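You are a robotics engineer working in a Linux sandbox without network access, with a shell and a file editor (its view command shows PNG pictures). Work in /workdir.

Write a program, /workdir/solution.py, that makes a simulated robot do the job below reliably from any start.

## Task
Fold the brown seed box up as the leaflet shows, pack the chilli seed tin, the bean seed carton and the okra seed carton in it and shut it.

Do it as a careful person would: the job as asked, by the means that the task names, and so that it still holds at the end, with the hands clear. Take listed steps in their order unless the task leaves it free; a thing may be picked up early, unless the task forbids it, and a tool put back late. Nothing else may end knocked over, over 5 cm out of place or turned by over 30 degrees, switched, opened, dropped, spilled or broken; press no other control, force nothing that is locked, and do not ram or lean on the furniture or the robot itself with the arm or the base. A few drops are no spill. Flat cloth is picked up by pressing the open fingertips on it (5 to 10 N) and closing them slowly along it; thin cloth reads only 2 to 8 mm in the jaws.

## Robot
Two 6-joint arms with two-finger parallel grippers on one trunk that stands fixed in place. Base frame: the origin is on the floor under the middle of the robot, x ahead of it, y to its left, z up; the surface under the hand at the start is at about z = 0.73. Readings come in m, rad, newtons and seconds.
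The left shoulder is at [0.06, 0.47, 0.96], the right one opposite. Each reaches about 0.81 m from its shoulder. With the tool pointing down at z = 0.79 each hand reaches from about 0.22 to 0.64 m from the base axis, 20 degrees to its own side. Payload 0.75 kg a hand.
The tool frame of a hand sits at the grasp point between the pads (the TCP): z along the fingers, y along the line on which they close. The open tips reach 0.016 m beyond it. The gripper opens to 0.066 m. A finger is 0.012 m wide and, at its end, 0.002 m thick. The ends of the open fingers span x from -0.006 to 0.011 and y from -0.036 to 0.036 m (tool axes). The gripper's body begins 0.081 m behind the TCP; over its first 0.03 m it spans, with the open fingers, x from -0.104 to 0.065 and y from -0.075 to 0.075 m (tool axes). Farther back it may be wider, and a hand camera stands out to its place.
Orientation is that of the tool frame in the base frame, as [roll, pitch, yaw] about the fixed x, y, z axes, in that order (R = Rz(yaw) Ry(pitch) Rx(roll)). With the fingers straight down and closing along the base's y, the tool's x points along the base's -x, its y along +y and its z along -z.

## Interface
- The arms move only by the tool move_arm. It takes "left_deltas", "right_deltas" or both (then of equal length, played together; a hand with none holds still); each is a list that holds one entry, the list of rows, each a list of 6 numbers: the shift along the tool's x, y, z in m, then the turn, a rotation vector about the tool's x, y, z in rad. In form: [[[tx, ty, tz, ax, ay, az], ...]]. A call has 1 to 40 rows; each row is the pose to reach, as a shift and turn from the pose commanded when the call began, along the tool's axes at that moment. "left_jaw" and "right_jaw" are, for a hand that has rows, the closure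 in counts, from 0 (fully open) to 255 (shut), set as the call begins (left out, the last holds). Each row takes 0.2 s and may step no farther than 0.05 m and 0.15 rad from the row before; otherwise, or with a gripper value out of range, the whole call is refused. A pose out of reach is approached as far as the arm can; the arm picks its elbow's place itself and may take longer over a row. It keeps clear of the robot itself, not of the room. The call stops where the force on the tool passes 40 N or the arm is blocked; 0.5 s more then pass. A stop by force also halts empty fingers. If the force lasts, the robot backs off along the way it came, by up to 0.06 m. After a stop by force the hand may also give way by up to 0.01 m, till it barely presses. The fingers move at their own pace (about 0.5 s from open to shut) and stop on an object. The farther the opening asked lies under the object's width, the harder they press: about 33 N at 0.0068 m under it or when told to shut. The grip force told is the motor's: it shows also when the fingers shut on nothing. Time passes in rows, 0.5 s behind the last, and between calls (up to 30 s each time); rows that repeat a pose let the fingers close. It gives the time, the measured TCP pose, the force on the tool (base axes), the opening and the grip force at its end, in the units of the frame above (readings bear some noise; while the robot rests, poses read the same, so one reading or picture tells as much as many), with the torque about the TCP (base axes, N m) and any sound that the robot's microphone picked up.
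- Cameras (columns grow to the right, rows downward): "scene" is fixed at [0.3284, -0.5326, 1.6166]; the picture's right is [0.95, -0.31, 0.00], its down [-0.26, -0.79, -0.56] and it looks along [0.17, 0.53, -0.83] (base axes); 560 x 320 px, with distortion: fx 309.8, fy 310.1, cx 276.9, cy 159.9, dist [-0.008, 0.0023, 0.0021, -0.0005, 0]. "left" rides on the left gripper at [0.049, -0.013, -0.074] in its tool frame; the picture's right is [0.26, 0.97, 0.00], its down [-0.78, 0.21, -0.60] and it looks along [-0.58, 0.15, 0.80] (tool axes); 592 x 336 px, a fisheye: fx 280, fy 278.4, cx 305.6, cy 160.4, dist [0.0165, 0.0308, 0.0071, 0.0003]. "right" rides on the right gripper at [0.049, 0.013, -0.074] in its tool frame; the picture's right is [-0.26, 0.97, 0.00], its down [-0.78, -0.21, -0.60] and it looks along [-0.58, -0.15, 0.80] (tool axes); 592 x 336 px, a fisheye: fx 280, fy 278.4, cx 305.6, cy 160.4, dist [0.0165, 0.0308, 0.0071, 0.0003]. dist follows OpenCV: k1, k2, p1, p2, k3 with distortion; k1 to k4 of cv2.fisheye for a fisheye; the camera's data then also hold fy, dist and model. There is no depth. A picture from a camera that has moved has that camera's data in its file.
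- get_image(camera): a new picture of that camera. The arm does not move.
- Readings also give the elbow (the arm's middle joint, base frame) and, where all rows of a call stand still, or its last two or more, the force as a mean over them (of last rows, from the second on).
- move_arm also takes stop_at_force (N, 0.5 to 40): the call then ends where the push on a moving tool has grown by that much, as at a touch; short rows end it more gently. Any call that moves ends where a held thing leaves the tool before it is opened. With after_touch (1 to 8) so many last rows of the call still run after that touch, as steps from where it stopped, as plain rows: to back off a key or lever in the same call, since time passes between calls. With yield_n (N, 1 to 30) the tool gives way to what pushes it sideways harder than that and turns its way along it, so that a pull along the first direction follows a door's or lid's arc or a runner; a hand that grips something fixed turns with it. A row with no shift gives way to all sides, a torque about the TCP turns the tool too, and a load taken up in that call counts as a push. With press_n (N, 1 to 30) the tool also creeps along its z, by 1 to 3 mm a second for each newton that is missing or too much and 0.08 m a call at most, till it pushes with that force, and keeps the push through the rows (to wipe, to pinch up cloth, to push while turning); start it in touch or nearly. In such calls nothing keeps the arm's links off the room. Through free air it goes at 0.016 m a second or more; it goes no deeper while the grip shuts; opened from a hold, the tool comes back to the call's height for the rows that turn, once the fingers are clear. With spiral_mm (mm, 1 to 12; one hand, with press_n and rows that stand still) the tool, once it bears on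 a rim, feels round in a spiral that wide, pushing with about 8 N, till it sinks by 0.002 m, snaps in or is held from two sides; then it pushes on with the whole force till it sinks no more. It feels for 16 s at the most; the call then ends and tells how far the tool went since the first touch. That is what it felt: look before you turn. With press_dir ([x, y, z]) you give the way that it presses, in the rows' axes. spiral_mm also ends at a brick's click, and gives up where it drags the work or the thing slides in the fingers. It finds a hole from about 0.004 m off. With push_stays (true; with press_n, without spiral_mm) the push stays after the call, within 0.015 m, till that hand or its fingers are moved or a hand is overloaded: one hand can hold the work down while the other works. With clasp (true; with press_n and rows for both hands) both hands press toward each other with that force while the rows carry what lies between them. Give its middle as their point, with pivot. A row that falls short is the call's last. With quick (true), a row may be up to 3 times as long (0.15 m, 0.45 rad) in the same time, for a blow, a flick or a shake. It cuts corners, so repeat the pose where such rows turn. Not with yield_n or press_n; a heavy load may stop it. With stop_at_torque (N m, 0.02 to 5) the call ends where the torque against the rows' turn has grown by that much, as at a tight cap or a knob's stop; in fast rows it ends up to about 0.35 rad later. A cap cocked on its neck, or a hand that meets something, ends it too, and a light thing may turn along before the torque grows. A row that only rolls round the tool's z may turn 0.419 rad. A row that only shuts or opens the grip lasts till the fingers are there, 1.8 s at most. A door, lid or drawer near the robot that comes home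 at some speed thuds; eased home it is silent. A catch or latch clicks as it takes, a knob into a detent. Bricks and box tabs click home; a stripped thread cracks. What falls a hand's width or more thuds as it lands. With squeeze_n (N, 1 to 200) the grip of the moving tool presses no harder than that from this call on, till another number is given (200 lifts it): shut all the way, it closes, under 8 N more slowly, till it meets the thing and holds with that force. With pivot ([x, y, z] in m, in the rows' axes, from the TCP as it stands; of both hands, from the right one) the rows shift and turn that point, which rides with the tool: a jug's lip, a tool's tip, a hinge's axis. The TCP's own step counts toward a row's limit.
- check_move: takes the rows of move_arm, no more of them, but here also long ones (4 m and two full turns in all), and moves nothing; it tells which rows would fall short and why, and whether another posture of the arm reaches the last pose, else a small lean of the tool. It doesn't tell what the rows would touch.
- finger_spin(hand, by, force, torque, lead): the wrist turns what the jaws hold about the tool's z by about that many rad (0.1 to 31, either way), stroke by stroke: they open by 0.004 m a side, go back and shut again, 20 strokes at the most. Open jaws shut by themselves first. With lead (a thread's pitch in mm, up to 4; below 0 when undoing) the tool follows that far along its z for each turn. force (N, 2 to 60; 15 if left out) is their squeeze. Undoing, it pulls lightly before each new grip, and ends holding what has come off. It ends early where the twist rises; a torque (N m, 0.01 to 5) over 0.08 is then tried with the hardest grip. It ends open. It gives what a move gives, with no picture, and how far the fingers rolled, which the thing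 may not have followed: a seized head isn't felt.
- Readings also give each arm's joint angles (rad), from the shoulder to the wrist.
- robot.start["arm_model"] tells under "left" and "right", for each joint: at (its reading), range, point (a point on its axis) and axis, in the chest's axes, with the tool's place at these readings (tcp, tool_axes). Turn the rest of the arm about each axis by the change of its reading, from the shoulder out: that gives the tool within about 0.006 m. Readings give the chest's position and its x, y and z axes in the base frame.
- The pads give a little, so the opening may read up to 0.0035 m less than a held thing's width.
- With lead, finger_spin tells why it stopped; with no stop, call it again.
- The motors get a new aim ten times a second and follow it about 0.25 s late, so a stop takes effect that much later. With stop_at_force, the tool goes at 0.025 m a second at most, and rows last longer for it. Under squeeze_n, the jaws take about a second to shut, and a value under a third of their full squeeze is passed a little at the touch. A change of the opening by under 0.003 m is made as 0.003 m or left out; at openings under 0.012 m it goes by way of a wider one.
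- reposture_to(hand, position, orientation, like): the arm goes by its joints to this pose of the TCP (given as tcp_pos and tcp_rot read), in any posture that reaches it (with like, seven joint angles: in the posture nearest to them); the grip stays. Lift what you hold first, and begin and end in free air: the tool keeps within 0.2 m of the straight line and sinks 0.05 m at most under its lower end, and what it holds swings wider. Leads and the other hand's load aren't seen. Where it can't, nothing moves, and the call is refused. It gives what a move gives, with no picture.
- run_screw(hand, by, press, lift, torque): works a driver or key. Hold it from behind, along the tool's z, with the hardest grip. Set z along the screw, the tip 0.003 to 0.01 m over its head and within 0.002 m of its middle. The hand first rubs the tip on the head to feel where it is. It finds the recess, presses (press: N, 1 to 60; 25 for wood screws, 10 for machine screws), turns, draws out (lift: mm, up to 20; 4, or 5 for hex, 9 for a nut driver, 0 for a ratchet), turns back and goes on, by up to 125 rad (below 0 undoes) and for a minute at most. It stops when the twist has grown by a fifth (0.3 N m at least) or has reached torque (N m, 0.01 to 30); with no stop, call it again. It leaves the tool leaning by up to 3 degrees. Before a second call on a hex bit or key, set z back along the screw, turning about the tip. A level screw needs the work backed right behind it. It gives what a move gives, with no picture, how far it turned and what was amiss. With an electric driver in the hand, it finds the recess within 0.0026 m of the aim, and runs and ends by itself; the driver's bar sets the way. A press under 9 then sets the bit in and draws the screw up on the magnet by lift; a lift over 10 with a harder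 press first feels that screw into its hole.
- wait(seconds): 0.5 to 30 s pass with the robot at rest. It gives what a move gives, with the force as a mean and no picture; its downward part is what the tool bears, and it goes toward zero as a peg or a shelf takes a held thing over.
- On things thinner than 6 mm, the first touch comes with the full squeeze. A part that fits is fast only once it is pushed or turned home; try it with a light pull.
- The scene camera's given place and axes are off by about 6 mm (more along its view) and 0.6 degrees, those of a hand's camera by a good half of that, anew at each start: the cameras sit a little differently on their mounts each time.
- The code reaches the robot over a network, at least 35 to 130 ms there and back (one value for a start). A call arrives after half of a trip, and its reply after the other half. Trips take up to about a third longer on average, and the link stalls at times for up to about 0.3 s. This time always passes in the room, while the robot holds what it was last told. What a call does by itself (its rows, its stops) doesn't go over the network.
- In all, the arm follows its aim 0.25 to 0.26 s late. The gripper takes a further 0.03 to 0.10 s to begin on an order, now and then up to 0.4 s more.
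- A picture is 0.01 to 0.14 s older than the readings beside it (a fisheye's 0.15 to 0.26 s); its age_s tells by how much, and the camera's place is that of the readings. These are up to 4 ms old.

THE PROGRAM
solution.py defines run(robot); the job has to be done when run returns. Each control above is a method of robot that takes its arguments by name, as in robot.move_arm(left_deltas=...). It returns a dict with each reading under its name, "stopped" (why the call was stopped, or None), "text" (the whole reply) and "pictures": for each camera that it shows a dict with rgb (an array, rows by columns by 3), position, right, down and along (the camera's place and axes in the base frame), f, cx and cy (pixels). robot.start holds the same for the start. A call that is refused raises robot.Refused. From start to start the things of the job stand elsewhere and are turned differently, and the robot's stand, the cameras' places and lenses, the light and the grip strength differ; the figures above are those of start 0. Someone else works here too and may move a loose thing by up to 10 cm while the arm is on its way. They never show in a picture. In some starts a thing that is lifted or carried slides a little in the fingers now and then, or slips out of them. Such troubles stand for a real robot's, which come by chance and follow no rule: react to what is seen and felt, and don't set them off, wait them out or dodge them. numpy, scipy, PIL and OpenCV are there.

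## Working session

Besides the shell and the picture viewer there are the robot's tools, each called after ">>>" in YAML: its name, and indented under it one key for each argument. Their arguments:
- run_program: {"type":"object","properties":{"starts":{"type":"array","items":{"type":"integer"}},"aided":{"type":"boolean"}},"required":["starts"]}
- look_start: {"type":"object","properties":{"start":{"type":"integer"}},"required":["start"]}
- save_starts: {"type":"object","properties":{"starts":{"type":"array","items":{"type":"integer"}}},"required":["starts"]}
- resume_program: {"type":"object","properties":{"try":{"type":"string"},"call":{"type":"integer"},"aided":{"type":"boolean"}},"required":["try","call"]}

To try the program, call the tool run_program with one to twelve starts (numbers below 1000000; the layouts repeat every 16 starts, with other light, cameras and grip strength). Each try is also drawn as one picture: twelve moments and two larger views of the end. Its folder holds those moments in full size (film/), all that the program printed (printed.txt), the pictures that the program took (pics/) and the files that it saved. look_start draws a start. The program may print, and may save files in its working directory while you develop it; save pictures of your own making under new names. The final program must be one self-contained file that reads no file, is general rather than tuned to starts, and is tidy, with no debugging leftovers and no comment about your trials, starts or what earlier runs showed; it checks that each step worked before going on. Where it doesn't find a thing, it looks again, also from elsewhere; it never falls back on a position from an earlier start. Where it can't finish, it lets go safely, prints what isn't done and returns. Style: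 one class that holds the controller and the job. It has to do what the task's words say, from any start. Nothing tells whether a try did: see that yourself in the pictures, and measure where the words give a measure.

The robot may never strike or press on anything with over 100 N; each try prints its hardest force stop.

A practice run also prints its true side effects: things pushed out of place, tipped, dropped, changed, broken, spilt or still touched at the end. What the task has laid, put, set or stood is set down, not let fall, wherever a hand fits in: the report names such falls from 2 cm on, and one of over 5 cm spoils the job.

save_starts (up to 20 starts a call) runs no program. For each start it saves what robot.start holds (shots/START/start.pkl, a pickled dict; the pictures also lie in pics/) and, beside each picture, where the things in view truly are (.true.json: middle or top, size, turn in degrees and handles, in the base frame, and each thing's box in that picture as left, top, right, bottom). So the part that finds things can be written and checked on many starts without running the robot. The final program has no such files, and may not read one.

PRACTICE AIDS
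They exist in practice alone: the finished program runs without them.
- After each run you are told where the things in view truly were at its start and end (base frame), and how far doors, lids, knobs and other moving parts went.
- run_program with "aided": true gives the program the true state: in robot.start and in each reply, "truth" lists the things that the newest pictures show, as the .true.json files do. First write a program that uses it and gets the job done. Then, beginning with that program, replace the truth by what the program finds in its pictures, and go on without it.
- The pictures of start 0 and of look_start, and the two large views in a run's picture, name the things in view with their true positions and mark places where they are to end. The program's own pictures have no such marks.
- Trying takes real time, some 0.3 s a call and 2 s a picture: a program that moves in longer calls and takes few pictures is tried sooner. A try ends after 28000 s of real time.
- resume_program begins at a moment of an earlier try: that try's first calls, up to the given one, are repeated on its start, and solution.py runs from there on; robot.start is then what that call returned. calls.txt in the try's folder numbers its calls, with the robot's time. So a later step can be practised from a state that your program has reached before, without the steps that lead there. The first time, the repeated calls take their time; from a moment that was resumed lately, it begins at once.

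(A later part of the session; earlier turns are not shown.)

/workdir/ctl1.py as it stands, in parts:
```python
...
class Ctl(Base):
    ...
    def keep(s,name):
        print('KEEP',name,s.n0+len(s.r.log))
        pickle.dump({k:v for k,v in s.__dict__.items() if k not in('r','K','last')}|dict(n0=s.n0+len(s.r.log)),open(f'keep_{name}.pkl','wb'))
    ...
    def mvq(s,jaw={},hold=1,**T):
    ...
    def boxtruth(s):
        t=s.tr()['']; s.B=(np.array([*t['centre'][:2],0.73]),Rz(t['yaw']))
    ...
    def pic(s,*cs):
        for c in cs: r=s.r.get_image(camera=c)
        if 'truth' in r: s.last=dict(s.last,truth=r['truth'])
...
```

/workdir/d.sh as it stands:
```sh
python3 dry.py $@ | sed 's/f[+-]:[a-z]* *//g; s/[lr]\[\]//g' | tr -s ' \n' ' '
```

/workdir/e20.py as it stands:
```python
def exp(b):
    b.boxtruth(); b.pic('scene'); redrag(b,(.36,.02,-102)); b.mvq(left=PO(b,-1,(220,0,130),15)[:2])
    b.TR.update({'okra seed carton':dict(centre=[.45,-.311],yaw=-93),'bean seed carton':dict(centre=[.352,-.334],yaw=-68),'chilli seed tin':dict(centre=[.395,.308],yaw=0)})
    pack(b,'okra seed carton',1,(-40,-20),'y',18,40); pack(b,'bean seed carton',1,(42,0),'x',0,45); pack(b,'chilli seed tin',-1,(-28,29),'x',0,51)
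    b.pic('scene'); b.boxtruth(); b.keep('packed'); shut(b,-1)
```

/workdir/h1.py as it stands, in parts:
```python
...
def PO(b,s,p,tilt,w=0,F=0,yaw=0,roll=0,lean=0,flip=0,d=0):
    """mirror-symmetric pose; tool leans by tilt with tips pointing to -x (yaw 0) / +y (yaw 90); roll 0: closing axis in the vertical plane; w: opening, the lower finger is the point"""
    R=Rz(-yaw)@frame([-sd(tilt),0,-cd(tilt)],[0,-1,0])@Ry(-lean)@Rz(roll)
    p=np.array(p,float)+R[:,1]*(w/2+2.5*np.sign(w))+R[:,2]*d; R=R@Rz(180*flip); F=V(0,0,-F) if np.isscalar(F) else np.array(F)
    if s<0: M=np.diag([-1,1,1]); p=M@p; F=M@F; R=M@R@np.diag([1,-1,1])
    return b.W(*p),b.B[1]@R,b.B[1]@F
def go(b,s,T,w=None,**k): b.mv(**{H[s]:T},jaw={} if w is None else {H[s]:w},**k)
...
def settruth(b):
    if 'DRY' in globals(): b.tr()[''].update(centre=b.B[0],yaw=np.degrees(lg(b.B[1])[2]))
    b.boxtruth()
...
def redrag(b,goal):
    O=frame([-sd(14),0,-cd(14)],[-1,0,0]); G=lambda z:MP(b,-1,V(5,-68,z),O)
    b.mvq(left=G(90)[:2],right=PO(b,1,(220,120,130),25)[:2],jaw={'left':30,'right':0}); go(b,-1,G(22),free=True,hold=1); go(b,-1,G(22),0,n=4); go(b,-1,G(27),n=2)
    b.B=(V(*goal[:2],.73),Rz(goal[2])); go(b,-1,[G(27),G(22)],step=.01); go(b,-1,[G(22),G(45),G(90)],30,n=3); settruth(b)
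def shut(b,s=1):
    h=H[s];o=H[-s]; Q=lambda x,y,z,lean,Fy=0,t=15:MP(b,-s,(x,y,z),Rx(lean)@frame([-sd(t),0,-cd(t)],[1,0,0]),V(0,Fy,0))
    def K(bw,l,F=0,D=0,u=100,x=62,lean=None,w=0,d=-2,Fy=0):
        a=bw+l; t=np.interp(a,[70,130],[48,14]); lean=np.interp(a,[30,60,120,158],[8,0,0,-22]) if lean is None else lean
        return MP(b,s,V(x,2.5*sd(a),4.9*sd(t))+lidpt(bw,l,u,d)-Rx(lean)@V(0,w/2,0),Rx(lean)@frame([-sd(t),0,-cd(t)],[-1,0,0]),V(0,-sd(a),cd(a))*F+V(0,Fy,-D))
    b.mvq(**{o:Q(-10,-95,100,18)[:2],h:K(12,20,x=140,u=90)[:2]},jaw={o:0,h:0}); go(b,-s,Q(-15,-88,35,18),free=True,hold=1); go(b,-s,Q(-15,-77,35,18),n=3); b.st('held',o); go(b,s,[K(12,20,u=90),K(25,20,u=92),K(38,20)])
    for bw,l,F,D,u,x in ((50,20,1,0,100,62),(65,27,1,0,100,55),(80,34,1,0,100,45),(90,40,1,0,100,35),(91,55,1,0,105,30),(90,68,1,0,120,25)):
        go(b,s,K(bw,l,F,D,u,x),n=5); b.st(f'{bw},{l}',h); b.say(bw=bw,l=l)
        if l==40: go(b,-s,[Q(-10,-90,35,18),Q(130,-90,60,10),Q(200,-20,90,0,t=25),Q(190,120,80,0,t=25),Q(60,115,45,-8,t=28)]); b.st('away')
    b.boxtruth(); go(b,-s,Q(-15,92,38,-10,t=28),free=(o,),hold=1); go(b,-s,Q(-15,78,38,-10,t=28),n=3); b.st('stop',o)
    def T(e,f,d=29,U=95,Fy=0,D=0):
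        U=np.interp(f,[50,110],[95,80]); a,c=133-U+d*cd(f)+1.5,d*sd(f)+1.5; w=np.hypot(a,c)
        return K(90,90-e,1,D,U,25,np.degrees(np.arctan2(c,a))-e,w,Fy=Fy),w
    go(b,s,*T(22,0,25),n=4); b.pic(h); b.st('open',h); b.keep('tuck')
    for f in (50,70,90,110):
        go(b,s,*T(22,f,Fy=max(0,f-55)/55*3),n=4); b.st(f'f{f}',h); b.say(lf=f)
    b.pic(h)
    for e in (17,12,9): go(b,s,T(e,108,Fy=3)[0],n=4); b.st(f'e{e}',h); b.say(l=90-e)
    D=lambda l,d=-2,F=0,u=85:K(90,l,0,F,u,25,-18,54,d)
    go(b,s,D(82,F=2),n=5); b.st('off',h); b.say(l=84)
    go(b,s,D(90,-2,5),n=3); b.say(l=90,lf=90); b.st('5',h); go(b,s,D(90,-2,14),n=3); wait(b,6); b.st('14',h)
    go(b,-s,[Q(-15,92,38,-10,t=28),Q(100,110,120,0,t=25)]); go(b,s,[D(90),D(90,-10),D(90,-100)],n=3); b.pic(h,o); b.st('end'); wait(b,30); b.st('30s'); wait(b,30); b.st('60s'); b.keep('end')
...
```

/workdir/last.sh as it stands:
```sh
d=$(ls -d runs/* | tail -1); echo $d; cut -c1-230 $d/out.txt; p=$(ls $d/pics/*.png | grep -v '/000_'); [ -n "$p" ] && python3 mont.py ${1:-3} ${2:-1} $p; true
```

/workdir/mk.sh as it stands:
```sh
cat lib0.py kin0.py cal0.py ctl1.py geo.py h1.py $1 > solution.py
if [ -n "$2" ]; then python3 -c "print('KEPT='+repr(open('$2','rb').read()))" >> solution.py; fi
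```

```bash
cd /workdir && cat e20.py dry.py vis0.py vis1.py mont.py top.py; for i in 6 7 13 14 15 16 17 18 19; do echo "# e$i"; cat e$i.py; done
```

```text
def exp(b):
    b.boxtruth(); b.pic('scene'); redrag(b,(.36,.02,-102)); b.mvq(left=PO(b,-1,(220,0,130),15)[:2])
    b.TR.update({'okra seed carton':dict(centre=[.45,-.311],yaw=-93),'bean seed carton':dict(centre=[.352,-.334],yaw=-68),'chilli seed tin':dict(centre=[.395,.308],yaw=0)})
    pack(b,'okra seed carton',1,(-40,-20),'y',18,40); pack(b,'bean seed carton',1,(42,0),'x',0,45); pack(b,'chilli seed tin',-1,(-28,29),'x',0,51)
    b.pic('scene'); b.boxtruth(); b.keep('packed'); shut(b,-1)
"""dry run of solution.py: reach, singularity, contacts.  usage: dry.py run_dir call"""
import sys,pickle,os,numpy as np
from scipy.spatial import cKDTree
G={'DRY':1}; exec(open('solution.py').read(),G); Rot=G['Rot']
L=pickle.load(open(sys.argv[1]+'/log.pkl','rb')); k=int(sys.argv[2]) if len(sys.argv)>2 else len(L['log'])
st=dict(L['start']); TR={t['name']:t for t in st['truth']}
for n,a,o in L['log'][:k]: st.update(o); TR.update({t['name']:t for t in o.get('truth',[])})
st['truth']=list(TR.values()); st['text']='time'; st['stopped']=None
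short=lambda n:''.join(w[0] for w in n.replace('brown seed box','').split())
class R:
    o=st; start=st; Refused=Exception; w={'left':round(st['left_gripper_width']*1e3),'right':round(st['right_gripper_width']*1e3)}
    def set(s,a):
        for n,t in TR.items():
            if short(n) in a: t['now']=a[short(n)]
    def dry(s,b,paths,jaw):
        s.b=b; s.w.update(jaw); T=G['frames']({n.replace('brown seed box ',''):t.get('now',0) for n,t in TR.items()}); hit={h:set() for h in paths}; gap=999
        for i in range(len(next(iter(paths.values())))):
            X={}
            for h in s.w:
                p,Q,_=paths[h][i] if h in paths else b.aim[h]; p=(p-b.B[0])@b.B[1]*1e3; Q=b.B[1].T@Q
                if h in paths: hit[h]|=G['touches'](T,p,Q,s.w[h])
                X[h]=p+np.vstack(list(G['gripper'](s.w[h]).values()))[::3]@Q.T
                W=b.B[0]+X[h]@b.B[1].T*1e-3
                if h in paths and ((W[:,0]<0.182)&(W[:,2]<0.822)).any(): hit[h].add('BODY')
            gap=min(gap,cKDTree(X['left']).query(X['right'],distance_upper_bound=30)[0].min())
        o=' '.join(f'{h[0]}[{" ".join(sorted(v))}]' for h,v in hit.items() if v)+(f' GAP {gap:.0f}' if gap<30 else '')
        if o: print('    ',o)
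    def move_arm(s,**a):
        o=dict(st)
        for h in s.w:
            q=s.b.q[h]; p,Q=s.b.K[h].fk(q); o[h+'_tcp_pos']=p; o[h+'_tcp_rot']=Rot.from_matrix(Q).as_euler('xyz'); o[h+'_joint angles']=np.insert(q,2,0); o[h+'_gripper_width']=s.w[h]*1e-3
        s.o=o; return o
    def wait(s,**a): return s.o
    def get_image(s,**a): return {}
    def check_move(s,**a): return {'text':''}
os.makedirs('/tmp/dry',exist_ok=True); os.chdir('/tmp/dry'); G['run'](R()); print(open('out.txt').read())
class Cam:
    def __init__(s,pic):
        s.rgb=np.asarray(pic['rgb']); s.p=np.array(pic['position'],float)
        s.R=Rot.from_matrix(np.c_[pic['right'],pic['down'],pic['along']]).as_matrix()
        s.f=np.array([pic['f'],pic.get('fy',pic['f'])]); s.c=np.array([pic['cx'],pic['cy']])
        s.k=np.array(pic.get('dist',[0]*5),float); s.fish=pic.get('model')=='fisheye'
    def proj(s,X,pose=None):
        p,R=pose or (s.p,s.R)
        v=(np.asarray(X)-p)@R; k=s.k
        if s.fish:
            r=np.hypot(v[...,0],v[...,1])+1e-12; t=np.arctan2(r,v[...,2]); t2=t*t
            u=v[...,:2]*(t*(1+t2*(k[0]+t2*(k[1]+t2*(k[2]+t2*k[3]))))/r)[...,None]
        else:
            z=np.maximum(v[...,2],1e-3); x=v[...,0]/z;y=v[...,1]/z;r2=np.minimum(x*x+y*y,2); g=1+r2*(k[0]+r2*(k[1]+r2*k[4]))
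            u=np.stack([x*g+2*k[2]*x*y+k[3]*(r2+2*x*x),y*g+k[2]*(r2+2*y*y)+2*k[3]*x*y],-1)
        return u*s.f+s.c
    def ray(s,uv):
        u=(np.asarray(uv,float)-s.c)/s.f; k=s.k
        if s.fish:
            d=np.linalg.norm(u,axis=-1)+1e-12; t=d.copy()
            for i in range(20): t2=t*t; t=d/(1+t2*(k[0]+t2*(k[1]+t2*(k[2]+t2*k[3]))))
            return np.concatenate([u*(np.sin(t)/d)[...,None],np.cos(t)[...,None]],-1)
        u=cv2.undistortPoints(u.reshape(-1,1,2),np.eye(3),k).reshape(u.shape)
        v=np.concatenate([u,np.ones_like(u[...,:1])],-1); return v/np.linalg.norm(v,axis=-1,keepdims=True)
def samp(im,uv):
    uv=np.asarray(uv,np.float32); sh=uv.shape[:-1]
    if uv.ndim!=3: uv=uv.reshape(-1,1,2) if uv.ndim==2 else uv.reshape(-1,uv.shape[-2],2)
    o=cv2.remap(im,np.clip(uv[...,0],-9,2000),np.clip(uv[...,1],-9,2000),cv2.INTER_LINEAR,borderValue=0)
    return o.reshape(sh+im.shape[2:])
HALF=[(0,-171),(32,-171),None,(36,-173.6),(66,-173.6),None,(70,-171),(88.2,-171),(88.2,-128),None,(96,-126.7),(127.5,-126.7),(138.7,-106.5),(138.7,103),(127.5,124.6),(104,124.6),None,(106,135),(115.6,147.5),(126.3,170),(126.3,231),(89,245.7),None,(82,252.5),(70.5,292.5),(0,292.5)]
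CREASES=[((91.5,-64),(91.5,64)),((0,71.5),(86,71.5)),((0,119.5),(82,119.5)),((0,253),(76,253)),((87,128),(87,240)),((97,68.2),(136,68.2)),((97,-67.6),(136,-67.6)),((0,-70.8),(26,-70.8))]
def model(step=6):
    P=[];N=[];K=[];model.seg=[]
    segs=[(a,b,0) for a,b in zip(HALF,HALF[1:]) if a and b]+[(a,b,1) for a,b in CREASES]
    for a,b,k in segs:
        a=np.array(a,float);b=np.array(b,float);L=np.linalg.norm(b-a);n=max(1,int(round(L/step)));d=(b-a)/L
        for t in (np.arange(n)+.5)/n:
            for s in (1,-1):
                p=a+(b-a)*t;P.append([p[0]*s,p[1],2.8]);N.append([d[1]*s,-d[0],0]);K.append(k);model.seg.append((*a,*b))
    return np.array(P)*1e-3,np.array(N),np.array(K)
def prep(c):
    im=cv2.GaussianBlur(c.rgb.astype(np.float32),(0,0),0.8)
    c.lum=im.mean(2); L=np.log(im+4); c.a=L[...,0]-L[...,2]; c.im=im
    ref=np.percentile(c.lum[:150],60)
    dark=cv2.morphologyEx((c.lum<0.55*ref).astype(np.uint8),cv2.MORPH_OPEN,np.ones((7,7)))
    c.ok=1-cv2.dilate(dark,np.ones((5,5))).astype(np.float32)
def match(c,pose,P,N,K,rng):
    u=c.proj(P,pose); T=np.cross([0,0,1],N)
    t=c.proj(P+T*1e-3,pose)-u; m=c.proj(P+N*1e-3,pose)-u
    n=np.c_[t[:,1],-t[:,0]]/np.linalg.norm(t,axis=1)[:,None]; sc=(n*m).sum(1); n*=np.sign(sc)[:,None]; sc=np.abs(sc)
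    w=6; o=np.arange(-rng-w,rng+w+1); G=u[:,None]+n[:,None]*o[None,:,None]
    A=samp(c.a,G); ok=samp(c.ok,G)>0.99; I=samp(c.im,G)
    idx=[];U=[];W=[]
    for i in np.where((ok.sum(1)>2*w)&(sc>0.25))[0]:
        if K[i]==0:
            ker=np.r_[np.ones(w),0,-np.ones(w)]/w
            s=np.correlate(A[i],ker)*(np.correlate(~ok[i],np.ones(2*w+1))==0); j=s.argmax()
            if s[j]<0.1: continue
            x=I[i,j:j+2*w+1]; out=x[-3:].mean(0); f=x[:,0]-x[:,2]*out[0]/out[2]; hi=f[:3].mean()
            if hi<8: continue
            d=np.clip(f[2:-2]/hi,0,1).sum()-.5+2-w+j-rng
            idx.append(i);U.append(u[i]+n[i]*d);W.append(1)
        elif rng<=8:
            hw=max(2.0,3.0*sc[i]); oo=np.arange(-int(rng+2*hw+1),int(rng+2*hw+1)+1); g=u[i]+n[i]*oo[:,None]
            g=g[None]+t[i]*np.linspace(-2.5,2.5,5)[:,None,None]
            if samp(c.ok,g).min()<.99: continue
            l=np.log(samp(c.lum,g).mean(0)); x=np.arange(-int(2*hw),int(2*hw)+1)/hw*1.4; ker=(x*x-1)*np.exp(-x*x/2); ker-=ker.mean(); ker/=np.abs(ker).sum()/2
            s=np.correlate(l,ker); j=s.argmax()
            if s[j]<0.015 or j in (0,len(s)-1): continue
            d=j-(len(s)-1)/2+0.5*(s[j-1]-s[j+1])/(s[j-1]-2*s[j]+s[j+1])
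            idx.append(i);U.append(u[i]+n[i]*d);W.append(1/max(1.2,0.5*sc[i]))
    return np.array(idx,int),np.array(U).reshape(-1,2),n[idx],np.array(W)
def perturb(pose,x,ctr):
    Q=Rot.from_rotvec(x[3:]).as_matrix(); return ctr+Q@(pose[0]-ctr)+x[:3],Q@pose[1]
def fitpose(c,pose0,ctr,P,N,K,sig=(0.01,0.06),x=None,rngs=(45,30,20,12,8,5,4)):
    x=np.zeros(6) if x is None else x; S=np.repeat(sig,3)
    for rng in rngs:
        i,U,n,W=match(c,perturb(pose0,x,ctr),P,N,K,rng)
        if len(i)<8: return None
        f=lambda x:((c.proj(P[i],perturb(pose0,x,ctr))-U)*n).sum(1)*W
        for it in range(5):
            r=f(x); J=np.array([(f(x+e*1e-5)-r)/1e-5 for e in np.eye(6)]).T
            k=max(0.8,rng/5); w=1/(1+(r/k)**2)/k**2
            H=J.T@(J*w[:,None])+np.diag(1/S**2)
            x=x-np.linalg.solve(H,J.T@(w*r)+x/S**2)
    return x,H,f(x),(i,U,n,W)
def boxpose(T):
    T={t['name'].replace('brown seed box','').strip():t for t in T}
    M={'':(0,0),'right front ear':(115.7,-97.3),'left front ear':(-115.7,-97.3),'right back ear':(115.7,95),'left back ear':(-115.7,95),'right side':(115.7,0),'left side':(-115.7,0),'lid':(0,186.2),'lid flap':(0,272.2),'front wall':(0,-95.7),'back wall':(0,95.7),'inner wall':(0,-150.1),'wall top':(0,-123.2),'right lid wing':(105.2,189.1),'left lid wing':(-105.2,189.1)}
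    a=np.array([complex(*M[n])*1e-3 for n in M if n in T]);b=np.array([complex(*T[n]['centre'][:2]) for n in M if n in T])
    r=((b-b.mean())*(a-a.mean()).conj()).sum(); r/=abs(r); o=b.mean()-r*a.mean()
    return np.array([o.real,o.imag,0.73]),Rz(np.degrees(np.angle(r)))
import sys,glob,cv2,numpy as np
def mont(files,cols=2,sc=1.0,out='v/a.png',flip=False):
    ims=[]
    for f in files:
        im=cv2.imread(f) if isinstance(f,str) else f
        if flip and isinstance(f,str) and 'scene' not in f: im=im[::-1,::-1].copy()
        im=cv2.resize(im,(int(592*sc),int(336*sc)),interpolation=cv2.INTER_CUBIC if sc>1 else cv2.INTER_AREA)
        if isinstance(f,str): cv2.putText(im,f.split('/')[-1][:-4],(5,16),0,0.55,(0,0,255),1)
        ims.append(im)
    while len(ims)%cols: ims.append(ims[0]*0)
    cv2.imwrite(out,np.vstack([np.hstack(ims[i:i+cols]) for i in range(0,len(ims),cols)]))
if __name__=='__main__':
    mont(sys.argv[3:],int(sys.argv[1]),float(sys.argv[2]),flip=True)
from all import *
import sys
ims=[]
for i in map(int,sys.argv[1:]):
    s=pickle.load(open(f'shots/{i}/start.pkl','rb')); c=Cam(s['pictures']['scene'])
    xs=np.arange(0.95,0.0,-0.003); ys=np.arange(0.6,-0.6,-0.003)
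    X=np.stack(np.broadcast_arrays(xs[:,None],ys[None],0.73),-1)
    im=samp(c.rgb,c.proj(X))[...,::-1].copy()
    for x in (0.2,0.3,0.4,0.5,0.6,0.7,0.8):
        r=int((0.95-x)/0.003)
        for y in range(0,400,33): cv2.circle(im,(y+2,r),1,(0,0,255),-1)
        cv2.putText(im,str(x),(0,r),0,0.35,(0,0,255))
    cv2.putText(im,f'{i} {c.p.round(2)}',(5,14),0,0.45,(255,0,0)); ims.append(im)
cv2.imwrite('v/a.png',np.vstack([np.hstack(ims[i:i+4]) for i in range(0,len(ims),4)]))
# e6
def exp(b):
    b.boxtruth()
    b.mvq(**{H[s]:PO(b,s,(120,0,100),35)[:2] for s in H})
    for s,L in ((1,(30,40,50)),(-1,(12,22,50))):
        for t in L:
            if lift(b,s,H[s]+' side',(138.7,0),(-1,0),(91.5,0),(0,-1),(10 if t>20 else -20,0),t,F0=10,Fp=18): break
    for s,L in ((1,((20,0),(45,0),(45,30))),(-1,((35,30),(35,0),(50,0)))):
        for t,y in L:
            if lift(b,s,H[s]+' lid wing',(126.3,185),(-1,0),(87,0),(0,-1),(10,185),t,yaw=y,hy=10,ht=40,F0=10,Fp=18): break
# e7
def exp(b):
    b.boxtruth()
    both(b,lambda s:PO(b,s,(100,100,110),30),0); both(b,lambda s:PO(b,s,(100,0,100),30),0,free=True,hold=1)
    for s in H:
        h=H[s]; Q=lambda z,F=0:PO(b,-s,(-10,0,z),27,0,F,10); P=lambda x,z,F=0,t=40:PO(b,s,(x,0,z),t,30,F)
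        b.mv(**{h:[P(150,75),P(146,12)],H[-s]:[Q(75),Q(15)]},jaw={h:30,H[-s]:0},free=True,hold=1)
        b.mv(**{h:[P(146,3),P(146,0,1)],H[-s]:[Q(3),Q(3,16)]},n=2); b.pic(h)
        A=lambda a,r=36:P(91.5+r*cd(a)+4*sd(a),r*sd(a),Ry(-a)@V(0,0,5*(a/90)**.7))
        go(b,s,[P(136,0),P(135,5),A(20,42),A(35,40),A(50,38)]+[A(a) for a in(65,80,95,110)],n=2); b.st('110',h,H[-s])
        b.mv(**{h:[P(110,34),P(125,45),P(140,75)],H[-s]:[Q(3),Q(8),Q(75)]},n=2); b.say(**{h[0]+'s':55}); b.st('rest'); b.boxtruth()
    both(b,lambda s:[PO(b,s,(140,0,75),30),PO(b,s,(135,0,25),30)],0,free=True,hold=1)
    b.keep('a')
    arc=lambda s:[PO(b,s,(91.5+36*cd(a)+4*sd(a),0,1.5+36*sd(a)-3*cd(a)),30,0,Ry(-a)@V(0,0,6*(a-45)/90)) for a in range(45,136,10)]
    for T in (0,5,10,20,30,60):
        both(b,arc,hold=1); b.st('in','right')
        if T: wait(b,T); b.st(f' {T}s','left')
        both(b,lambda s:arc(s)[::-1],hold=1); b.st('  rest')
    both(b,lambda s:PO(b,s,(135,0,80),30),60); b.pic('left','right'); b.st('end')
    b.keep('b')
# e13
def exp(b):
    b.boxtruth()
    both(b,lambda s:[PO(b,s,(135,0,75),25),PO(b,s,(115,0,36),25)],0,free=True,hold=1)
    P=lambda s,a,N:PO(b,s,(91.5+36*cd(a)+4*sd(a),0,1.5+36*sd(a)-2.5*cd(a)),25,0,Ry(-a)@V(0,0,N))
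    for A,N in ((145,9),(155,13),(165,18)):
        both(b,lambda s:[P(s,a,np.interp(a,[80,130,A],[0,6,N])) for a in range(80,A+1,5)],hold=1); b.st('in','right')
        wait(b,6); b.st(f' w','left')
        both(b,lambda s:[P(s,a,0) for a in range(A-10,69,-10)],hold=1); b.st('  rest')
        if 'DRY' not in globals() and b.TR['left side']['now']>89: break
    both(b,lambda s:PO(b,s,(135,0,80),30),60); b.pic('left','right'); b.st('end')
    b.keep('b')
# e14
def exp(b):
    b.boxtruth()
    drag(b,1,(.37,.05,-108))
    for e in (-1,1):
        for s in H: ear(b,s,e)
    b.pic('scene','left','right'); b.keep('ears'); front_up(b); b.pic('scene','left'); b.keep('up')
    precrease(b,0); b.keep('pre'); rollover(b); b.keep('roll')
# e15
def exp(b):
    b.boxtruth(); s=-1; h='left'
    P=lambda y,z,Fy,Fz:PO(b,s,(30,y,z),17,0,V(0,-Fy,Fz),lean=-20)
    for a in ((-52,27,5,0),(-55,29,5,2),(-58,30,5,3),(-58,28,8,0),(-58,25,9,-3),(-58,23,10,-6),(-58,22,14,-8)):
        go(b,s,P(*a),n=5); b.st(str(a),h)
        if 'click' in b.last['text']: break
    b.pic(h); b.keep('in')
    go(b,s,[P(-55,25,0,0),PO(b,s,(30,-30,30),15,lean=-20),PO(b,s,(30,-10,80),15,lean=-20)],n=4); b.st('off',h); b.pic(h); b.keep('out')
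# e16
def exp(b):
    b.boxtruth(); h='left'; s=-1
    P=roll2(b,X=22,wt0=52,iw0=3,wt1=95)
    for l in (8,0,-10,-20,0):
        go(b,s,P(16,l),n=5,hold=1); b.st(f'l{l}',h)
    go(b,s,P(16),30,n=4); b.pic(h); b.st('open',h)
# e17
def exp(b):
    b.pic('left'); b.boxtruth(); h='left'; s=-1; b.strict=0
    wait(b,1); b.st('w',h)
    p,R,_=b.aim[h]; ax=b.B[1][:,0]
    for l in (-8,-16,-24,0):
        go(b,s,(p,rv(ax*np.radians(l))@R),n=5,hold=1); b.st(f'l{l}',h)
    Q=lambda z,F=0:PO(b,1,(62,-66,z),28,0,F)
    go(b,1,[PO(b,1,(48,20,80),20),PO(b,1,(80,0,80),28),Q(80),Q(62)],free=('right',),hold=1)
    for F in (0,5,10,15,20,25):
        go(b,1,Q(52,F),n=4); b.st(f'F{F}','right')
    go(b,s,(p,R),30,n=4); b.pic(h); b.st('open',h)
    go(b,1,[Q(52),Q(90)],n=4); b.st('rel',h)
    go(b,s,(p+V(0,0,.09),R),60,n=4); b.pic(h,'right'); b.st('up',h); b.keep('a')
# e18
def exp(b):
    b.strict=1; b.boxtruth()
    float_lid(b,(.345,.05,-108),42); b.keep("float"); flap(b); b.pic('right'); b.keep('flap')
    wing(b,1); wing(b,-1); park(b,60); b.pic('scene','left'); b.keep('wings')
# e19
def exp(b):
    b.strict=1; b.boxtruth(); s=1;h='right'
    flap(b,A=100); wing(b,1,160); wing(b,-1,160); b.keep('over'); redrag(b,(.365,.04,-108)); K,Q=back_up(b,A=84)
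    go(b,s,[K(a,15,68,-4) for a in range(80,39,-10)]+[K(45,15,130,-4)]); b.say(bw=41,l=17)
    go(b,-s,[Q(3),Q(8),Q(90)],n=2); b.st('rest'); b.pic('scene','left'); b.boxtruth(); b.keep('rest'); shut(b)
```

View /workdir/start0/pics/000_scene.png

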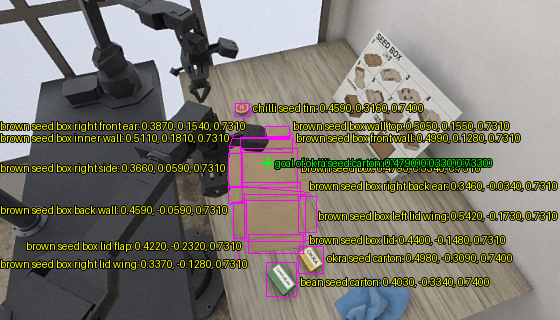

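```bash
cd /workdir && python3 - <<'E'
s=open('h1.py').read()
s=s.replace("if l==40: go(b,-s,[Q(-10,-90,35,18)","if l==34: go(b,-s,[Q(-10,-90,35,18)")
s=s.replace("Q(-15,92,38,-10,t=28)","Q(0,92,38,-10,t=30)").replace("Q(-15,78,38,-10,t=28)","Q(0,78,38,-10,t=30)")
open('h1.py','w').write(s)
E
sh mk.sh e20.py runs/049_start14/keep_rest.pkl; sh d.sh runs/049_start14 46
```

```text
 -- grip -- put [305.0548 156.8521 10. ] -- grip -- put [347.9275 65.7756 10. ] -- grip -- put [-288.9834 -25.6434 10. ] KEEP packed 138 -- held -- 50,20 -- 65,27 -- 80,34 -- away -- 90,40 -- 91,55 -- 90,68 GAP 27 GAP 13 -- stop GAP 13 -- open KEEP tuck 153 GAP 23 -- f50 -- f70 -- f90 -- f110 -- e17 -- e12 -- e9 GAP 16 -- off GAP 17 -- 5 GAP 20 -- 14 -- end -- 30s -- 60s KEEP end 171 
```

>>> resume_program:
  try: "runs/049_start14"
  call: 268
  aided: true

```text
start 14: the program ran to its end; ended at 835 s after 49 calls; force stops 0; side effects: none; picture: runs/052_start14/film.png
truly, at the start (base frame, m): brown seed box middle [0.358, -0.017, 0.731], turned -88.0 degrees; chilli seed tin middle [0.395, 0.308, 0.74], turned -80.0 degrees; brown seed box inside top [0.359, -0.017, 0.733], turned -88.0 degrees; bean seed carton middle [0.352, -0.334, 0.74], turned -68.0 degrees; okra seed carton middle [0.45, -0.311, 0.74], turned -93.0 degrees; brown seed box left front ear middle [0.257, 0.096, 0.731], turned to -0.0 degrees (shut 90.0, open 0.0); brown seed box front wall middle [0.262, -0.02, 0.731], turned to -0.0 degrees (shut 90.0, open 0.0); brown seed box left side middle [0.354, 0.099, 0.731], turned to 0.0 degrees (shut 90.0, open 0.0); brown seed box wall top middle [0.234, -0.021, 0.731], turned to -0.0 degrees (shut 90.0, open 0.0); brown seed box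 inner wall middle [0.208, -0.021, 0.731], turned to -0.0 degrees (shut 90.0, open 0.0); brown seed box left back ear middle [0.449, 0.101, 0.731], turned to 0.0 degrees (shut 90.0, open 0.0); brown seed box right side middle [0.361, -0.133, 0.731], turned to 0.0 degrees (shut 90.0, open 0.0); brown seed box back wall middle [0.453, -0.014, 0.731], turned to -0.0 degrees (shut 90.0, open 0.0); brown seed box right front ear middle [0.264, -0.135, 0.731], turned to -0.0 degrees (shut 90.0, open 0.0); brown seed box right back ear middle [0.456, -0.13, 0.731], turned to 0.0 degrees (shut 90.0, open 0.0); brown seed box left lid wing middle [0.544, 0.093, 0.731], turned to 0.0 degrees (shut 90.0, open 0.0)
truly, at the end (base frame, m): brown seed box middle [0.355, 0.02, 0.731], turned -99.0 degrees; chilli seed tin middle [0.394, 0.044, 0.743], turned -80.0 degrees; brown seed box inside top [0.357, 0.02, 0.733], turned -99.0 degrees; bean seed carton middle [0.345, -0.026, 0.743], turned -13.0 degrees; okra seed carton middle [0.346, 0.046, 0.743], turned -106.0 degrees; brown seed box wall top middle [0.287, 0.031, 0.78], turned to 80.0 degrees (shut 90.0, open 0.0); brown seed box front wall middle [0.284, 0.031, 0.756], turned to 89.5 degrees (shut 90.0, open 0.0); brown seed box inner wall middle [0.291, 0.03, 0.757], turned to 99.0 degrees (shut 90.0, open 0.0); brown seed box left lid wing middle [0.515, 0.083, 0.819], turned to 87.8 degrees (shut 90.0, open 0.0); brown seed box left side middle [0.369, 0.111, 0.756], turned to 88.8 degrees (shut 90.0, open 0.0); brown seed box right side middle [0.34, -0.071, 0.756], turned to 88.6 degrees (shut 90.0, open 0.0); brown seed box lid middle [0.512, -0.005, 0.804], turned to 14.7 degrees (shut 90.0, open 0.0); brown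 seed box left back ear middle [0.434, 0.073, 0.756], turned to 86.4 degrees (shut 90.0, open 0.0); brown seed box lid flap middle [0.555, -0.012, 0.872], turned to 52.2 degrees (shut 90.0, open 0.0); brown seed box right back ear middle [0.414, -0.055, 0.756], turned to 86.4 degrees (shut 90.0, open 0.0); brown seed box back wall middle [0.446, 0.005, 0.744], turned to 31.3 degrees (shut 90.0, open 0.0)
truly, parts that move: brown seed box left front ear turns from 90 (shut) to 0 (open) degrees: -0 at the start, -0 to -0 on the way, -0 at the end; brown seed box front wall turns from 90 (shut) to 0 (open) degrees: -0 at the start, -0 to 89.8 on the way, 89.5 at the end; brown seed box left side turns from 90 (shut) to 0 (open) degrees: 0 at the start, 0 to 88.8 on the way, 88.8 at the end; brown seed box wall top turns from 90 (shut) to 0 (open) degrees: -0 at the start, -0 to 80.8 on the way, 80 at the end; brown seed box inner wall turns from 90 (shut) to 0 (open) degrees: -0 at the start, -0 to 99.7 on the way, 99 at the end; brown seed box left back ear turns from 90 (shut) to 0 (open) degrees: 0 at the start, 0 to 86.5 on the way, 86.4 at the end; brown seed box right side turns from 90 (shut) to 0 (open) degrees: 0 at the start, 0 to 88.8 on the way, 88.6 at the end; brown seed box back wall turns from 90 (shut) to 0 (open) degrees: -0 at the start, -0 to 32.7 on the way, 31.3 at the end
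```

```bash
cd /workdir && sh last.sh 3 0.8
```

```text
runs/052_start14
grip #105 | r 306.1,158.1,3.4 e 1,0,-3 F 2,-6,5 w38.9 | box 0,0,1 y-102 t0 
put #112 | r -39.6,-22.1,97.8 e 0,-2,-2 F 2,-1,-7 w46.8 | box -21,-8,1 y-95 t0 
[-40.1277 -22.8422  13.    ]
grip #117 | r 349.0,65.9,3.6 e 1,-1,-2 F 0,0,5 w44.1 | box -21,-8,1 y-95 t0 
put #124 | r 42.2,-1.7,97.1 e 0,-2,-3 F 2,0,-7 w52.3 | box 1,-4,1 y-99 t0 bw=31
[47.9056 -4.1301 13.    ]
grip #129 | l -289.5,-27.1,3.4 e -0,-2,-3 F -1,0,7 w50.2 | box 1,-4,1 y-99 t0 
put #136 | l -28.0,28.8,97.0 e -0,-0,-3 F -1,0,-7 w58.2 | box 1,-4,1 y-99 t0 
[-30.7525  29.2453  13.    ]
KEEP packed 138
NOTE ["right hand out of reach, approached as far as the arm can: row 3 (row 3: the arm would meet the robot's body; short by 0.019 m and 0.017 rad)"]
abort #140 | l -138.8,198.6,60.9 e 1,1,-0 F -2,-17,5 w0.0 | r -13.4,-89.8,56.1 e -3,5,-44 F -1,-0,5 w0.0 | box 0,0,1 y-99 t0 
Traceback (most recent call last):
  File "solution.py", line 193, in run
    try: exp(b)
         ~~~^^^
  File "solution.py", line 470, in exp
    b.pic('scene'); b.boxtruth(); b.keep('packed'); shut(b,-1)
                                                    ~~~~^^^^^^
  File "solution.py", line 441, in shut
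    b.mvq(**{o:Q(-10,-95,100,18)[:2],h:K(12,20,x=140,u=90)[:2]},jaw={o:0,h:0}); go(b,-s,Q(-15,-88,35,18),free=True,hold=1); go(b,-s,Q(-15,-77,35,18),n=3); b.st('held',o); go(b,s,[K(12,20,u=90),K(25,20,u=92),K(38,20)])
                                                                                ~~^^^^^^^^^^^^^^^^^^^^^^^^^^^^^^^^^^^^^^^^
  File "solution.py", line 245, in go
    def go(b,s,T,w=None,**k): b.mv(**{H[s]:T},jaw={} if w is None else {H[s]:w},**k)
                              ~~~~^^^^^^^^^^^^^^^^^^^^^^^^^^^^^^^^^^^^^^^^^^^^^^^^^^
SystemError
```

```bash
cd /workdir && python3 - <<'E'
s=open('h1.py').read()
open('e21.py','w').write("""def exp(b):
    b.boxtruth(); redrag(b,(.385,.02,-102)); b.pic('scene'); settruth(b); b.keep('placed'); shut(b,-1)
""")
E
sh mk.sh e21.py runs/052_start14/keep_packed.pkl; sh d.sh runs/052_start14 45; tail -5 runs/052_start14/calls.txt | cut -c1-100
```

```text
 KEEP placed 145 -- held Traceback (most recent call last): File "<string>", line 193, in run File "<string>", line 467, in exp File "<string>", line 441, in shut File "<string>", line 245, in go RuntimeError: reach left [0.5948 0.0587 0.7911] [0.4067 1.2233 0.532 0.9318 1.1557 1.4584] 313 828.3 s get_image
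314 833.4 s move_arm
315 834.6 s move_arm
316 834.7 s get_image
317 834.7 s get_image
```

```bash
cd /workdir && python3 - <<'E'
s=open('h1.py').read()
s=s.replace("Q(-10,-95,100,18)","Q(-10,-90,100,8)").replace("Q(-15,-88,35,18)","Q(-15,-86,40,8)").replace("Q(-15,-77,35,18)","Q(-15,-78,40,8)").replace("Q(-10,-90,35,18)","Q(-10,-88,42,8)").replace("Q(130,-90,60,10)","Q(130,-80,70,4)")
open('h1.py','w').write(s)
open('e21.py','w').write("""def exp(b):
    b.boxtruth(); redrag(b,(.368,.03,-102)); b.pic('scene'); settruth(b); b.keep('placed'); shut(b,-1)
""")
E
sh mk.sh e21.py runs/052_start14/keep_packed.pkl; sh d.sh runs/052_start14 45
```

```text
 KEEP placed 145 -- held -- 50,20 -- 65,27 -- 80,34 -- away -- 90,40 -- 91,55 -- 90,68 GAP 27 GAP 13 -- stop GAP 13 -- open KEEP tuck 160 GAP 23 -- f50 -- f70 -- f90 -- f110 -- e17 -- e12 -- e9 GAP 16 -- off GAP 17 -- 5 GAP 20 -- 14 -- end -- 30s -- 60s KEEP end 178 
```

>>> resume_program:
  try: "runs/052_start14"
  call: 313
  aided: true

```text
start 14: the program ran to its end; ended at 864 s after 18 calls; force stops 0; side effects: none; picture: runs/053_start14/film.png
truly, at the start (base frame, m): brown seed box middle [0.358, -0.017, 0.731], turned -88.0 degrees; chilli seed tin middle [0.395, 0.308, 0.74], turned -80.0 degrees; brown seed box inside top [0.359, -0.017, 0.733], turned -88.0 degrees; bean seed carton middle [0.352, -0.334, 0.74], turned -68.0 degrees; okra seed carton middle [0.45, -0.311, 0.74], turned -93.0 degrees; brown seed box left front ear middle [0.257, 0.096, 0.731], turned to -0.0 degrees (shut 90.0, open 0.0); brown seed box front wall middle [0.262, -0.02, 0.731], turned to -0.0 degrees (shut 90.0, open 0.0); brown seed box left side middle [0.354, 0.099, 0.731], turned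 to 0.0 degrees (shut 90.0, open 0.0); brown seed box wall top middle [0.234, -0.021, 0.731], turned to -0.0 degrees (shut 90.0, open 0.0); brown seed box inner wall middle [0.208, -0.021, 0.731], turned to -0.0 degrees (shut 90.0, open 0.0); brown seed box left back ear middle [0.449, 0.101, 0.731], turned to 0.0 degrees (shut 90.0, open 0.0); brown seed box right side middle [0.361, -0.133, 0.731], turned to 0.0 degrees (shut 90.0, open 0.0); brown seed box back wall middle [0.453, -0.014, 0.731], turned to -0.0 degrees (shut 90.0, open 0.0); brown seed box right front ear middle [0.264, -0.135, 0.731], turned to -0.0 degrees (shut 90.0, open 0.0); brown seed box right back ear middle [0.456, -0.13, 0.731], turned to 0.0 degrees (shut 90.0, open 0.0); brown seed box left lid wing middle [0.544, 0.093, 0.731], turned to 0.0 degrees (shut 90.0, open 0.0)
truly, at the end (base frame, m): brown seed box middle [0.44, 0.064, 0.731], turned -102.0 degrees; chilli seed tin middle [0.48, 0.085, 0.743], turned -83.0 degrees; brown seed box inside top [0.442, 0.063, 0.733], turned -102.0 degrees; bean seed carton middle [0.427, 0.018, 0.743], turned -16.0 degrees; okra seed carton middle [0.431, 0.09, 0.743], turned -109.0 degrees; brown seed box right back ear middle [0.494, -0.015, 0.756], turned to 86.3 degrees (shut 90.0, open 0.0); brown seed box right side middle [0.42, -0.026, 0.756], turned to 88.7 degrees (shut 90.0, open 0.0); brown seed box wall top middle [0.373, 0.078, 0.78], turned to 79.4 degrees (shut 90.0, open 0.0); brown seed box front wall middle [0.37, 0.079, 0.756], turned to 89.5 degrees (shut 90.0, open 0.0); brown seed box inner wall middle [0.377, 0.078, 0.757], turned to 99.6 degrees (shut 90.0, open 0.0); brown seed box right lid wing middle [0.582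, -0.057, 0.802], turned to 88.4 degrees (shut 90.0, open 0.0); brown seed box back wall middle [0.532, 0.043, 0.741], turned to 22.2 degrees (shut 90.0, open 0.0); brown seed box lid middle [0.608, 0.027, 0.786], turned to 10.4 degrees (shut 90.0, open 0.0); brown seed box left side middle [0.46, 0.154, 0.756], turned to 88.8 degrees (shut 90.0, open 0.0); brown seed box left back ear middle [0.523, 0.112, 0.756], turned to 86.2 degrees (shut 90.0, open 0.0); brown seed box lid flap middle [0.665, 0.014, 0.841], turned to 52.2 degrees (shut 90.0, open 0.0)
truly, parts that move: brown seed box left front ear turns from 90 (shut) to 0 (open) degrees: -0 at the start, -0 to -0 on the way, -0 at the end; brown seed box front wall turns from 90 (shut) to 0 (open) degrees: -0 at the start, -0 to 89.8 on the way, 89.5 at the end; brown seed box left side turns from 90 (shut) to 0 (open) degrees: 0 at the start, 0 to 88.8 on the way, 88.8 at the end; brown seed box wall top turns from 90 (shut) to 0 (open) degrees: -0 at the start, -0 to 80.8 on the way, 79.4 at the end; brown seed box inner wall turns from 90 (shut) to 0 (open) degrees: -0 at the start, -0 to 100.5 on the way, 99.6 at the end; brown seed box left back ear turns from 90 (shut) to 0 (open) degrees: 0 at the start, 0 to 86.5 on the way, 86.2 at the end; brown seed box right side turns from 90 (shut) to 0 (open) degrees: 0 at the start, 0 to 88.8 on the way, 88.7 at the end; brown seed box back wall turns from 90 (shut) to 0 (open) degrees: -0 at the start, -0 to 32.7 on the way, 22.2 at the end
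```

```bash
cd /workdir && sh last.sh 3 0.8
```

```text
runs/053_start14
KEEP placed 145
held #148 | r -15.0,-80.1,39.4 e 0,-2,-1 F 15,-3,3 w0.0 | box -47,63,1 y-101 t0 bw=17 llw=73 l=10
50,20 #150 | l -62.3,139.1,133.2 e -0,-2,-2 F 4,21,-4 w0.0 | box -47,64,1 y-102 t0 bw=22 llw=77
65,27 #151 | l -55.6,92.7,144.8 e -1,-0,-3 F 6,18,-3 w0.0 | box -47,64,1 y-102 t0 
80,34 #152 | l -45.7,42.3,140.7 e -1,-1,-2 F 8,15,-3 w0.0 | box -47,64,1 y-102 t0 
away #153 | box -47,64,1 y-102 t0 
90,40 #154 | l -36.6,9.2,128.0 e -2,-2,-1 F -9,-12,0 w0.0 | box -47,64,1 y-102 t0 
91,55 #155 | l -30.1,-15.5,111.4 e -0,-2,0 F -8,-14,-0 w0.0 | box -47,64,1 y-102 t0 
90,68 #156 | l -24.7,-37.1,98.1 e 0,1,1 F 1,1,3 w0.0 | box -47,64,1 y-102 t0 
Traceback (most recent call last):
  File "solution.py", line 193, in run
    try: exp(b)
         ~~~^^^
  File "solution.py", line 467, in exp
    b.boxtruth(); redrag(b,(.368,.03,-102)); b.pic('scene'); settruth(b); b.keep('placed'); shut(b,-1)
                                                                                            ~~~~^^^^^^
  File "solution.py", line 445, in shut
    b.boxtruth(); go(b,-s,Q(0,92,38,-10,t=30),free=(o,),hold=1); go(b,-s,Q(0,78,38,-10,t=30),n=3); b.st('stop',o)
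                  ~~^^^^^^^^^^^^^^^^^^^^^^^^^^^^^^^^^^^^^^^^^^^
  File "solution.py", line 245, in go
    def go(b,s,T,w=None,**k): b.mv(**{H[s]:T},jaw={} if w is None else {H[s]:w},**k)
                              ~~~~^^^^^^^^^^^^^^^^^^^^^^^^^^^^^^^^^^^^^^^^^^^^^^^^^^
RuntimeError: reach right [0.5176 0.0256 0.7694] [ 0.7241  1.2242  0.4012  0.3797  1.1736 -0.77  ]
```

```bash
cd /workdir && python3 - <<'E'
import pickle,numpy as np
L=pickle.load(open('runs/053_start14/log.pkl','rb'))
for i,(n,a,o) in enumerate(L['log'][:12]):
    T={t['name']:t for t in o.get('truth',[])}
    b=T.get('brown seed box')
    print(i+139,n,o.get('time_s'),b and (b['centre'],b['yaw']),o.get('left_tcp_pos'),o.get('right_tcp_pos'),o.get('left_gripper_width'))
E
```

```text
139 move_arm 832.6 ([0.355, 0.02, 0.731], -99.0) [0.2892, 0.0384, 0.8394] [0.4327, -0.2219, 0.8675] 0.0302
140 move_arm 834.0 ([0.355, 0.02, 0.731], -99.0) [0.2892, 0.0377, 0.7721] [0.4331, -0.2218, 0.8677] 0.0302
141 move_arm 835.3 ([0.353, 0.02, 0.731], -99.0) [0.2894, 0.0377, 0.7716] [0.4334, -0.2212, 0.8678] 0.0084
142 move_arm 836.3 ([0.353, 0.023, 0.733], -99.0) [0.2883, 0.04, 0.7736] [0.4336, -0.2212, 0.8679] 0.0084
143 move_arm 837.5 ([0.368, 0.032, 0.732], -102.0) [0.3051, 0.0522, 0.7724] [0.4338, -0.2211, 0.868] 0.0084
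144 move_arm 840.0 ([0.368, 0.031, 0.731], -102.0) [0.3046, 0.052, 0.8405] [0.4343, -0.2215, 0.8679] 0.0302
145 get_image None ([0.368, 0.031, 0.731], -102.0) None None None
146 move_arm 844.4 ([0.439, 0.064, 0.731], -101.0) [0.5975, 0.1444, 0.8101] [0.278, 0.06, 0.843] 0.0
147 move_arm 845.8 ([0.439, 0.064, 0.731], -101.0) [0.5977, 0.1445, 0.81] [0.2809, 0.0648, 0.7821] 0.0
148 move_arm 847.0 ([0.439, 0.064, 0.731], -101.0) [0.5979, 0.1445, 0.81] [0.2868, 0.0645, 0.7818] 0.0
149 move_arm 849.1 ([0.44, 0.064, 0.731], -102.0) [0.5518, 0.0763, 0.8624] [0.2873, 0.0648, 0.7819] 0.0
150 move_arm 850.7 ([0.44, 0.064, 0.731], -102.0) [0.526, 0.0799, 0.8815] [0.2874, 0.0649, 0.782] 0.0
```

View /workdir/runs/053_start14/film.png

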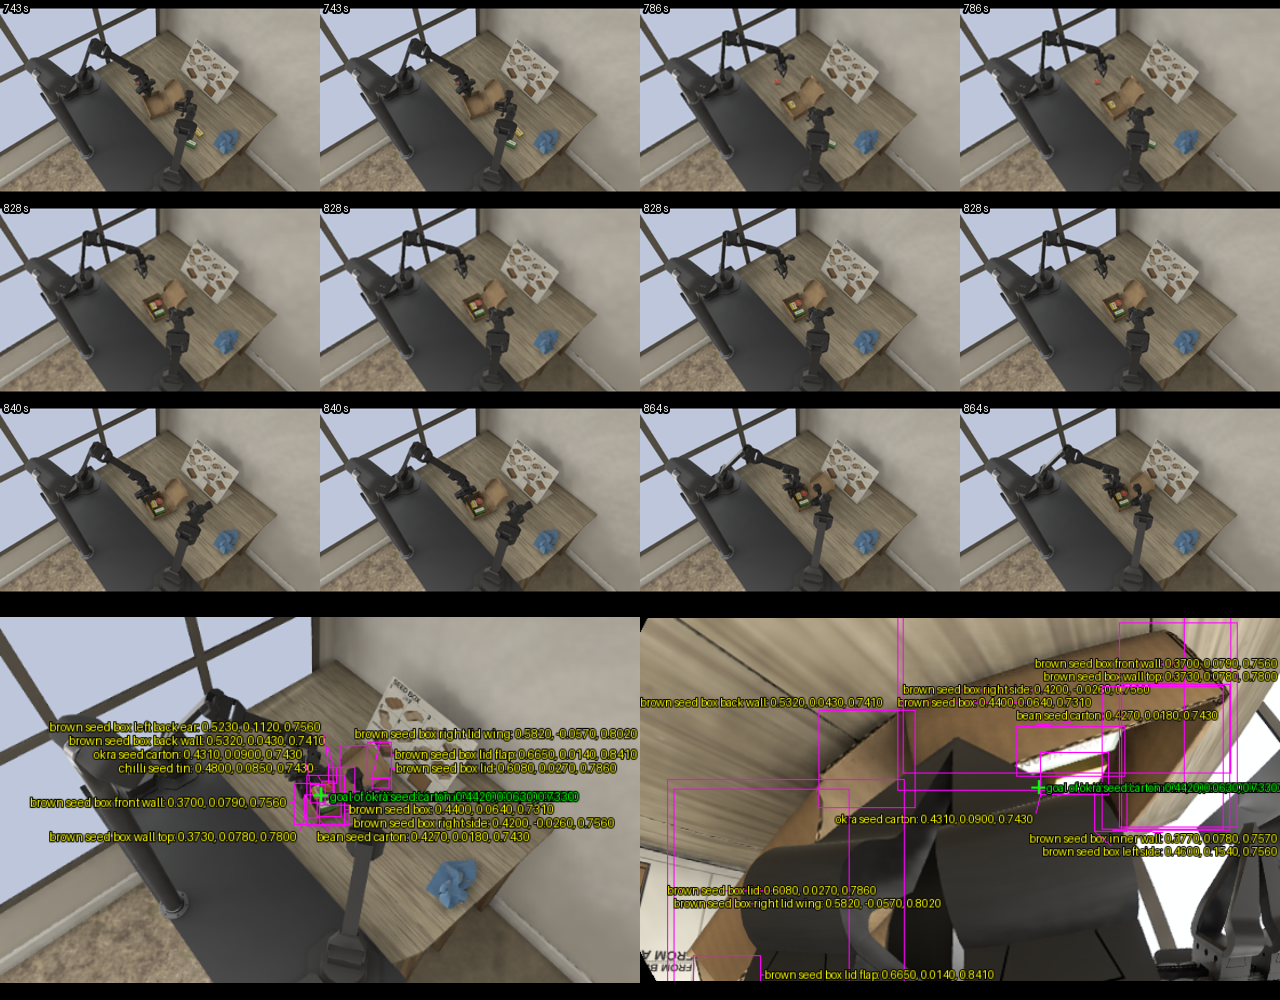

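```bash
cd /workdir && cat > e21.py <<'E'
def exp(b):
    b.boxtruth(); b.mvq(left=PO(b,-1,(190,0,110),20)[:2]); shut(b,-1)
E
sh mk.sh e21.py runs/053_start14/keep_placed.pkl; python3 dry.py runs/053_start14 7 | tr -s ' \n' ' '
```

```text
 r[f-:fw f-:wt] -- held l[f+:l f+:llw f-:l f-:llw] l[f+:llw f-:llw] -- 50,20 l[f+:llw f-:l f-:lf f-:llw] -- 65,27 l[f+:llw f-:l f-:lf f-:llw] -- 80,34 -- away l[f+:l f+:lf f-:l f-:lf mount:lf] -- 90,40 l[f+:l f+:lf f-:l] -- 91,55 l[f+:l f+:lf f-:l] -- 90,68 GAP 27 r[f+:bw f+:l] GAP 13 -- stop l[f+:lf f-:l] GAP 13 -- open KEEP tuck 161 l[f+:lf f-:l] GAP 23 -- f50 l[f+:lf f-:l] -- f70 l[f+:lf f-:l] -- f90 l[f+:lf f-:l] -- f110 l[f+:lf f-:l] -- e17 l[f+:lf f-:l] -- e12 l[f+:iw f+:lf f+:wt f-:l] -- e9 l[f+:iw f+:lf f+:wt f-:l] GAP 16 -- off l[f-:l] GAP 17 -- 5 l[f-:l] GAP 20 -- 14 l[f-:l] -- end -- 30s -- 60s KEEP end 179 
```

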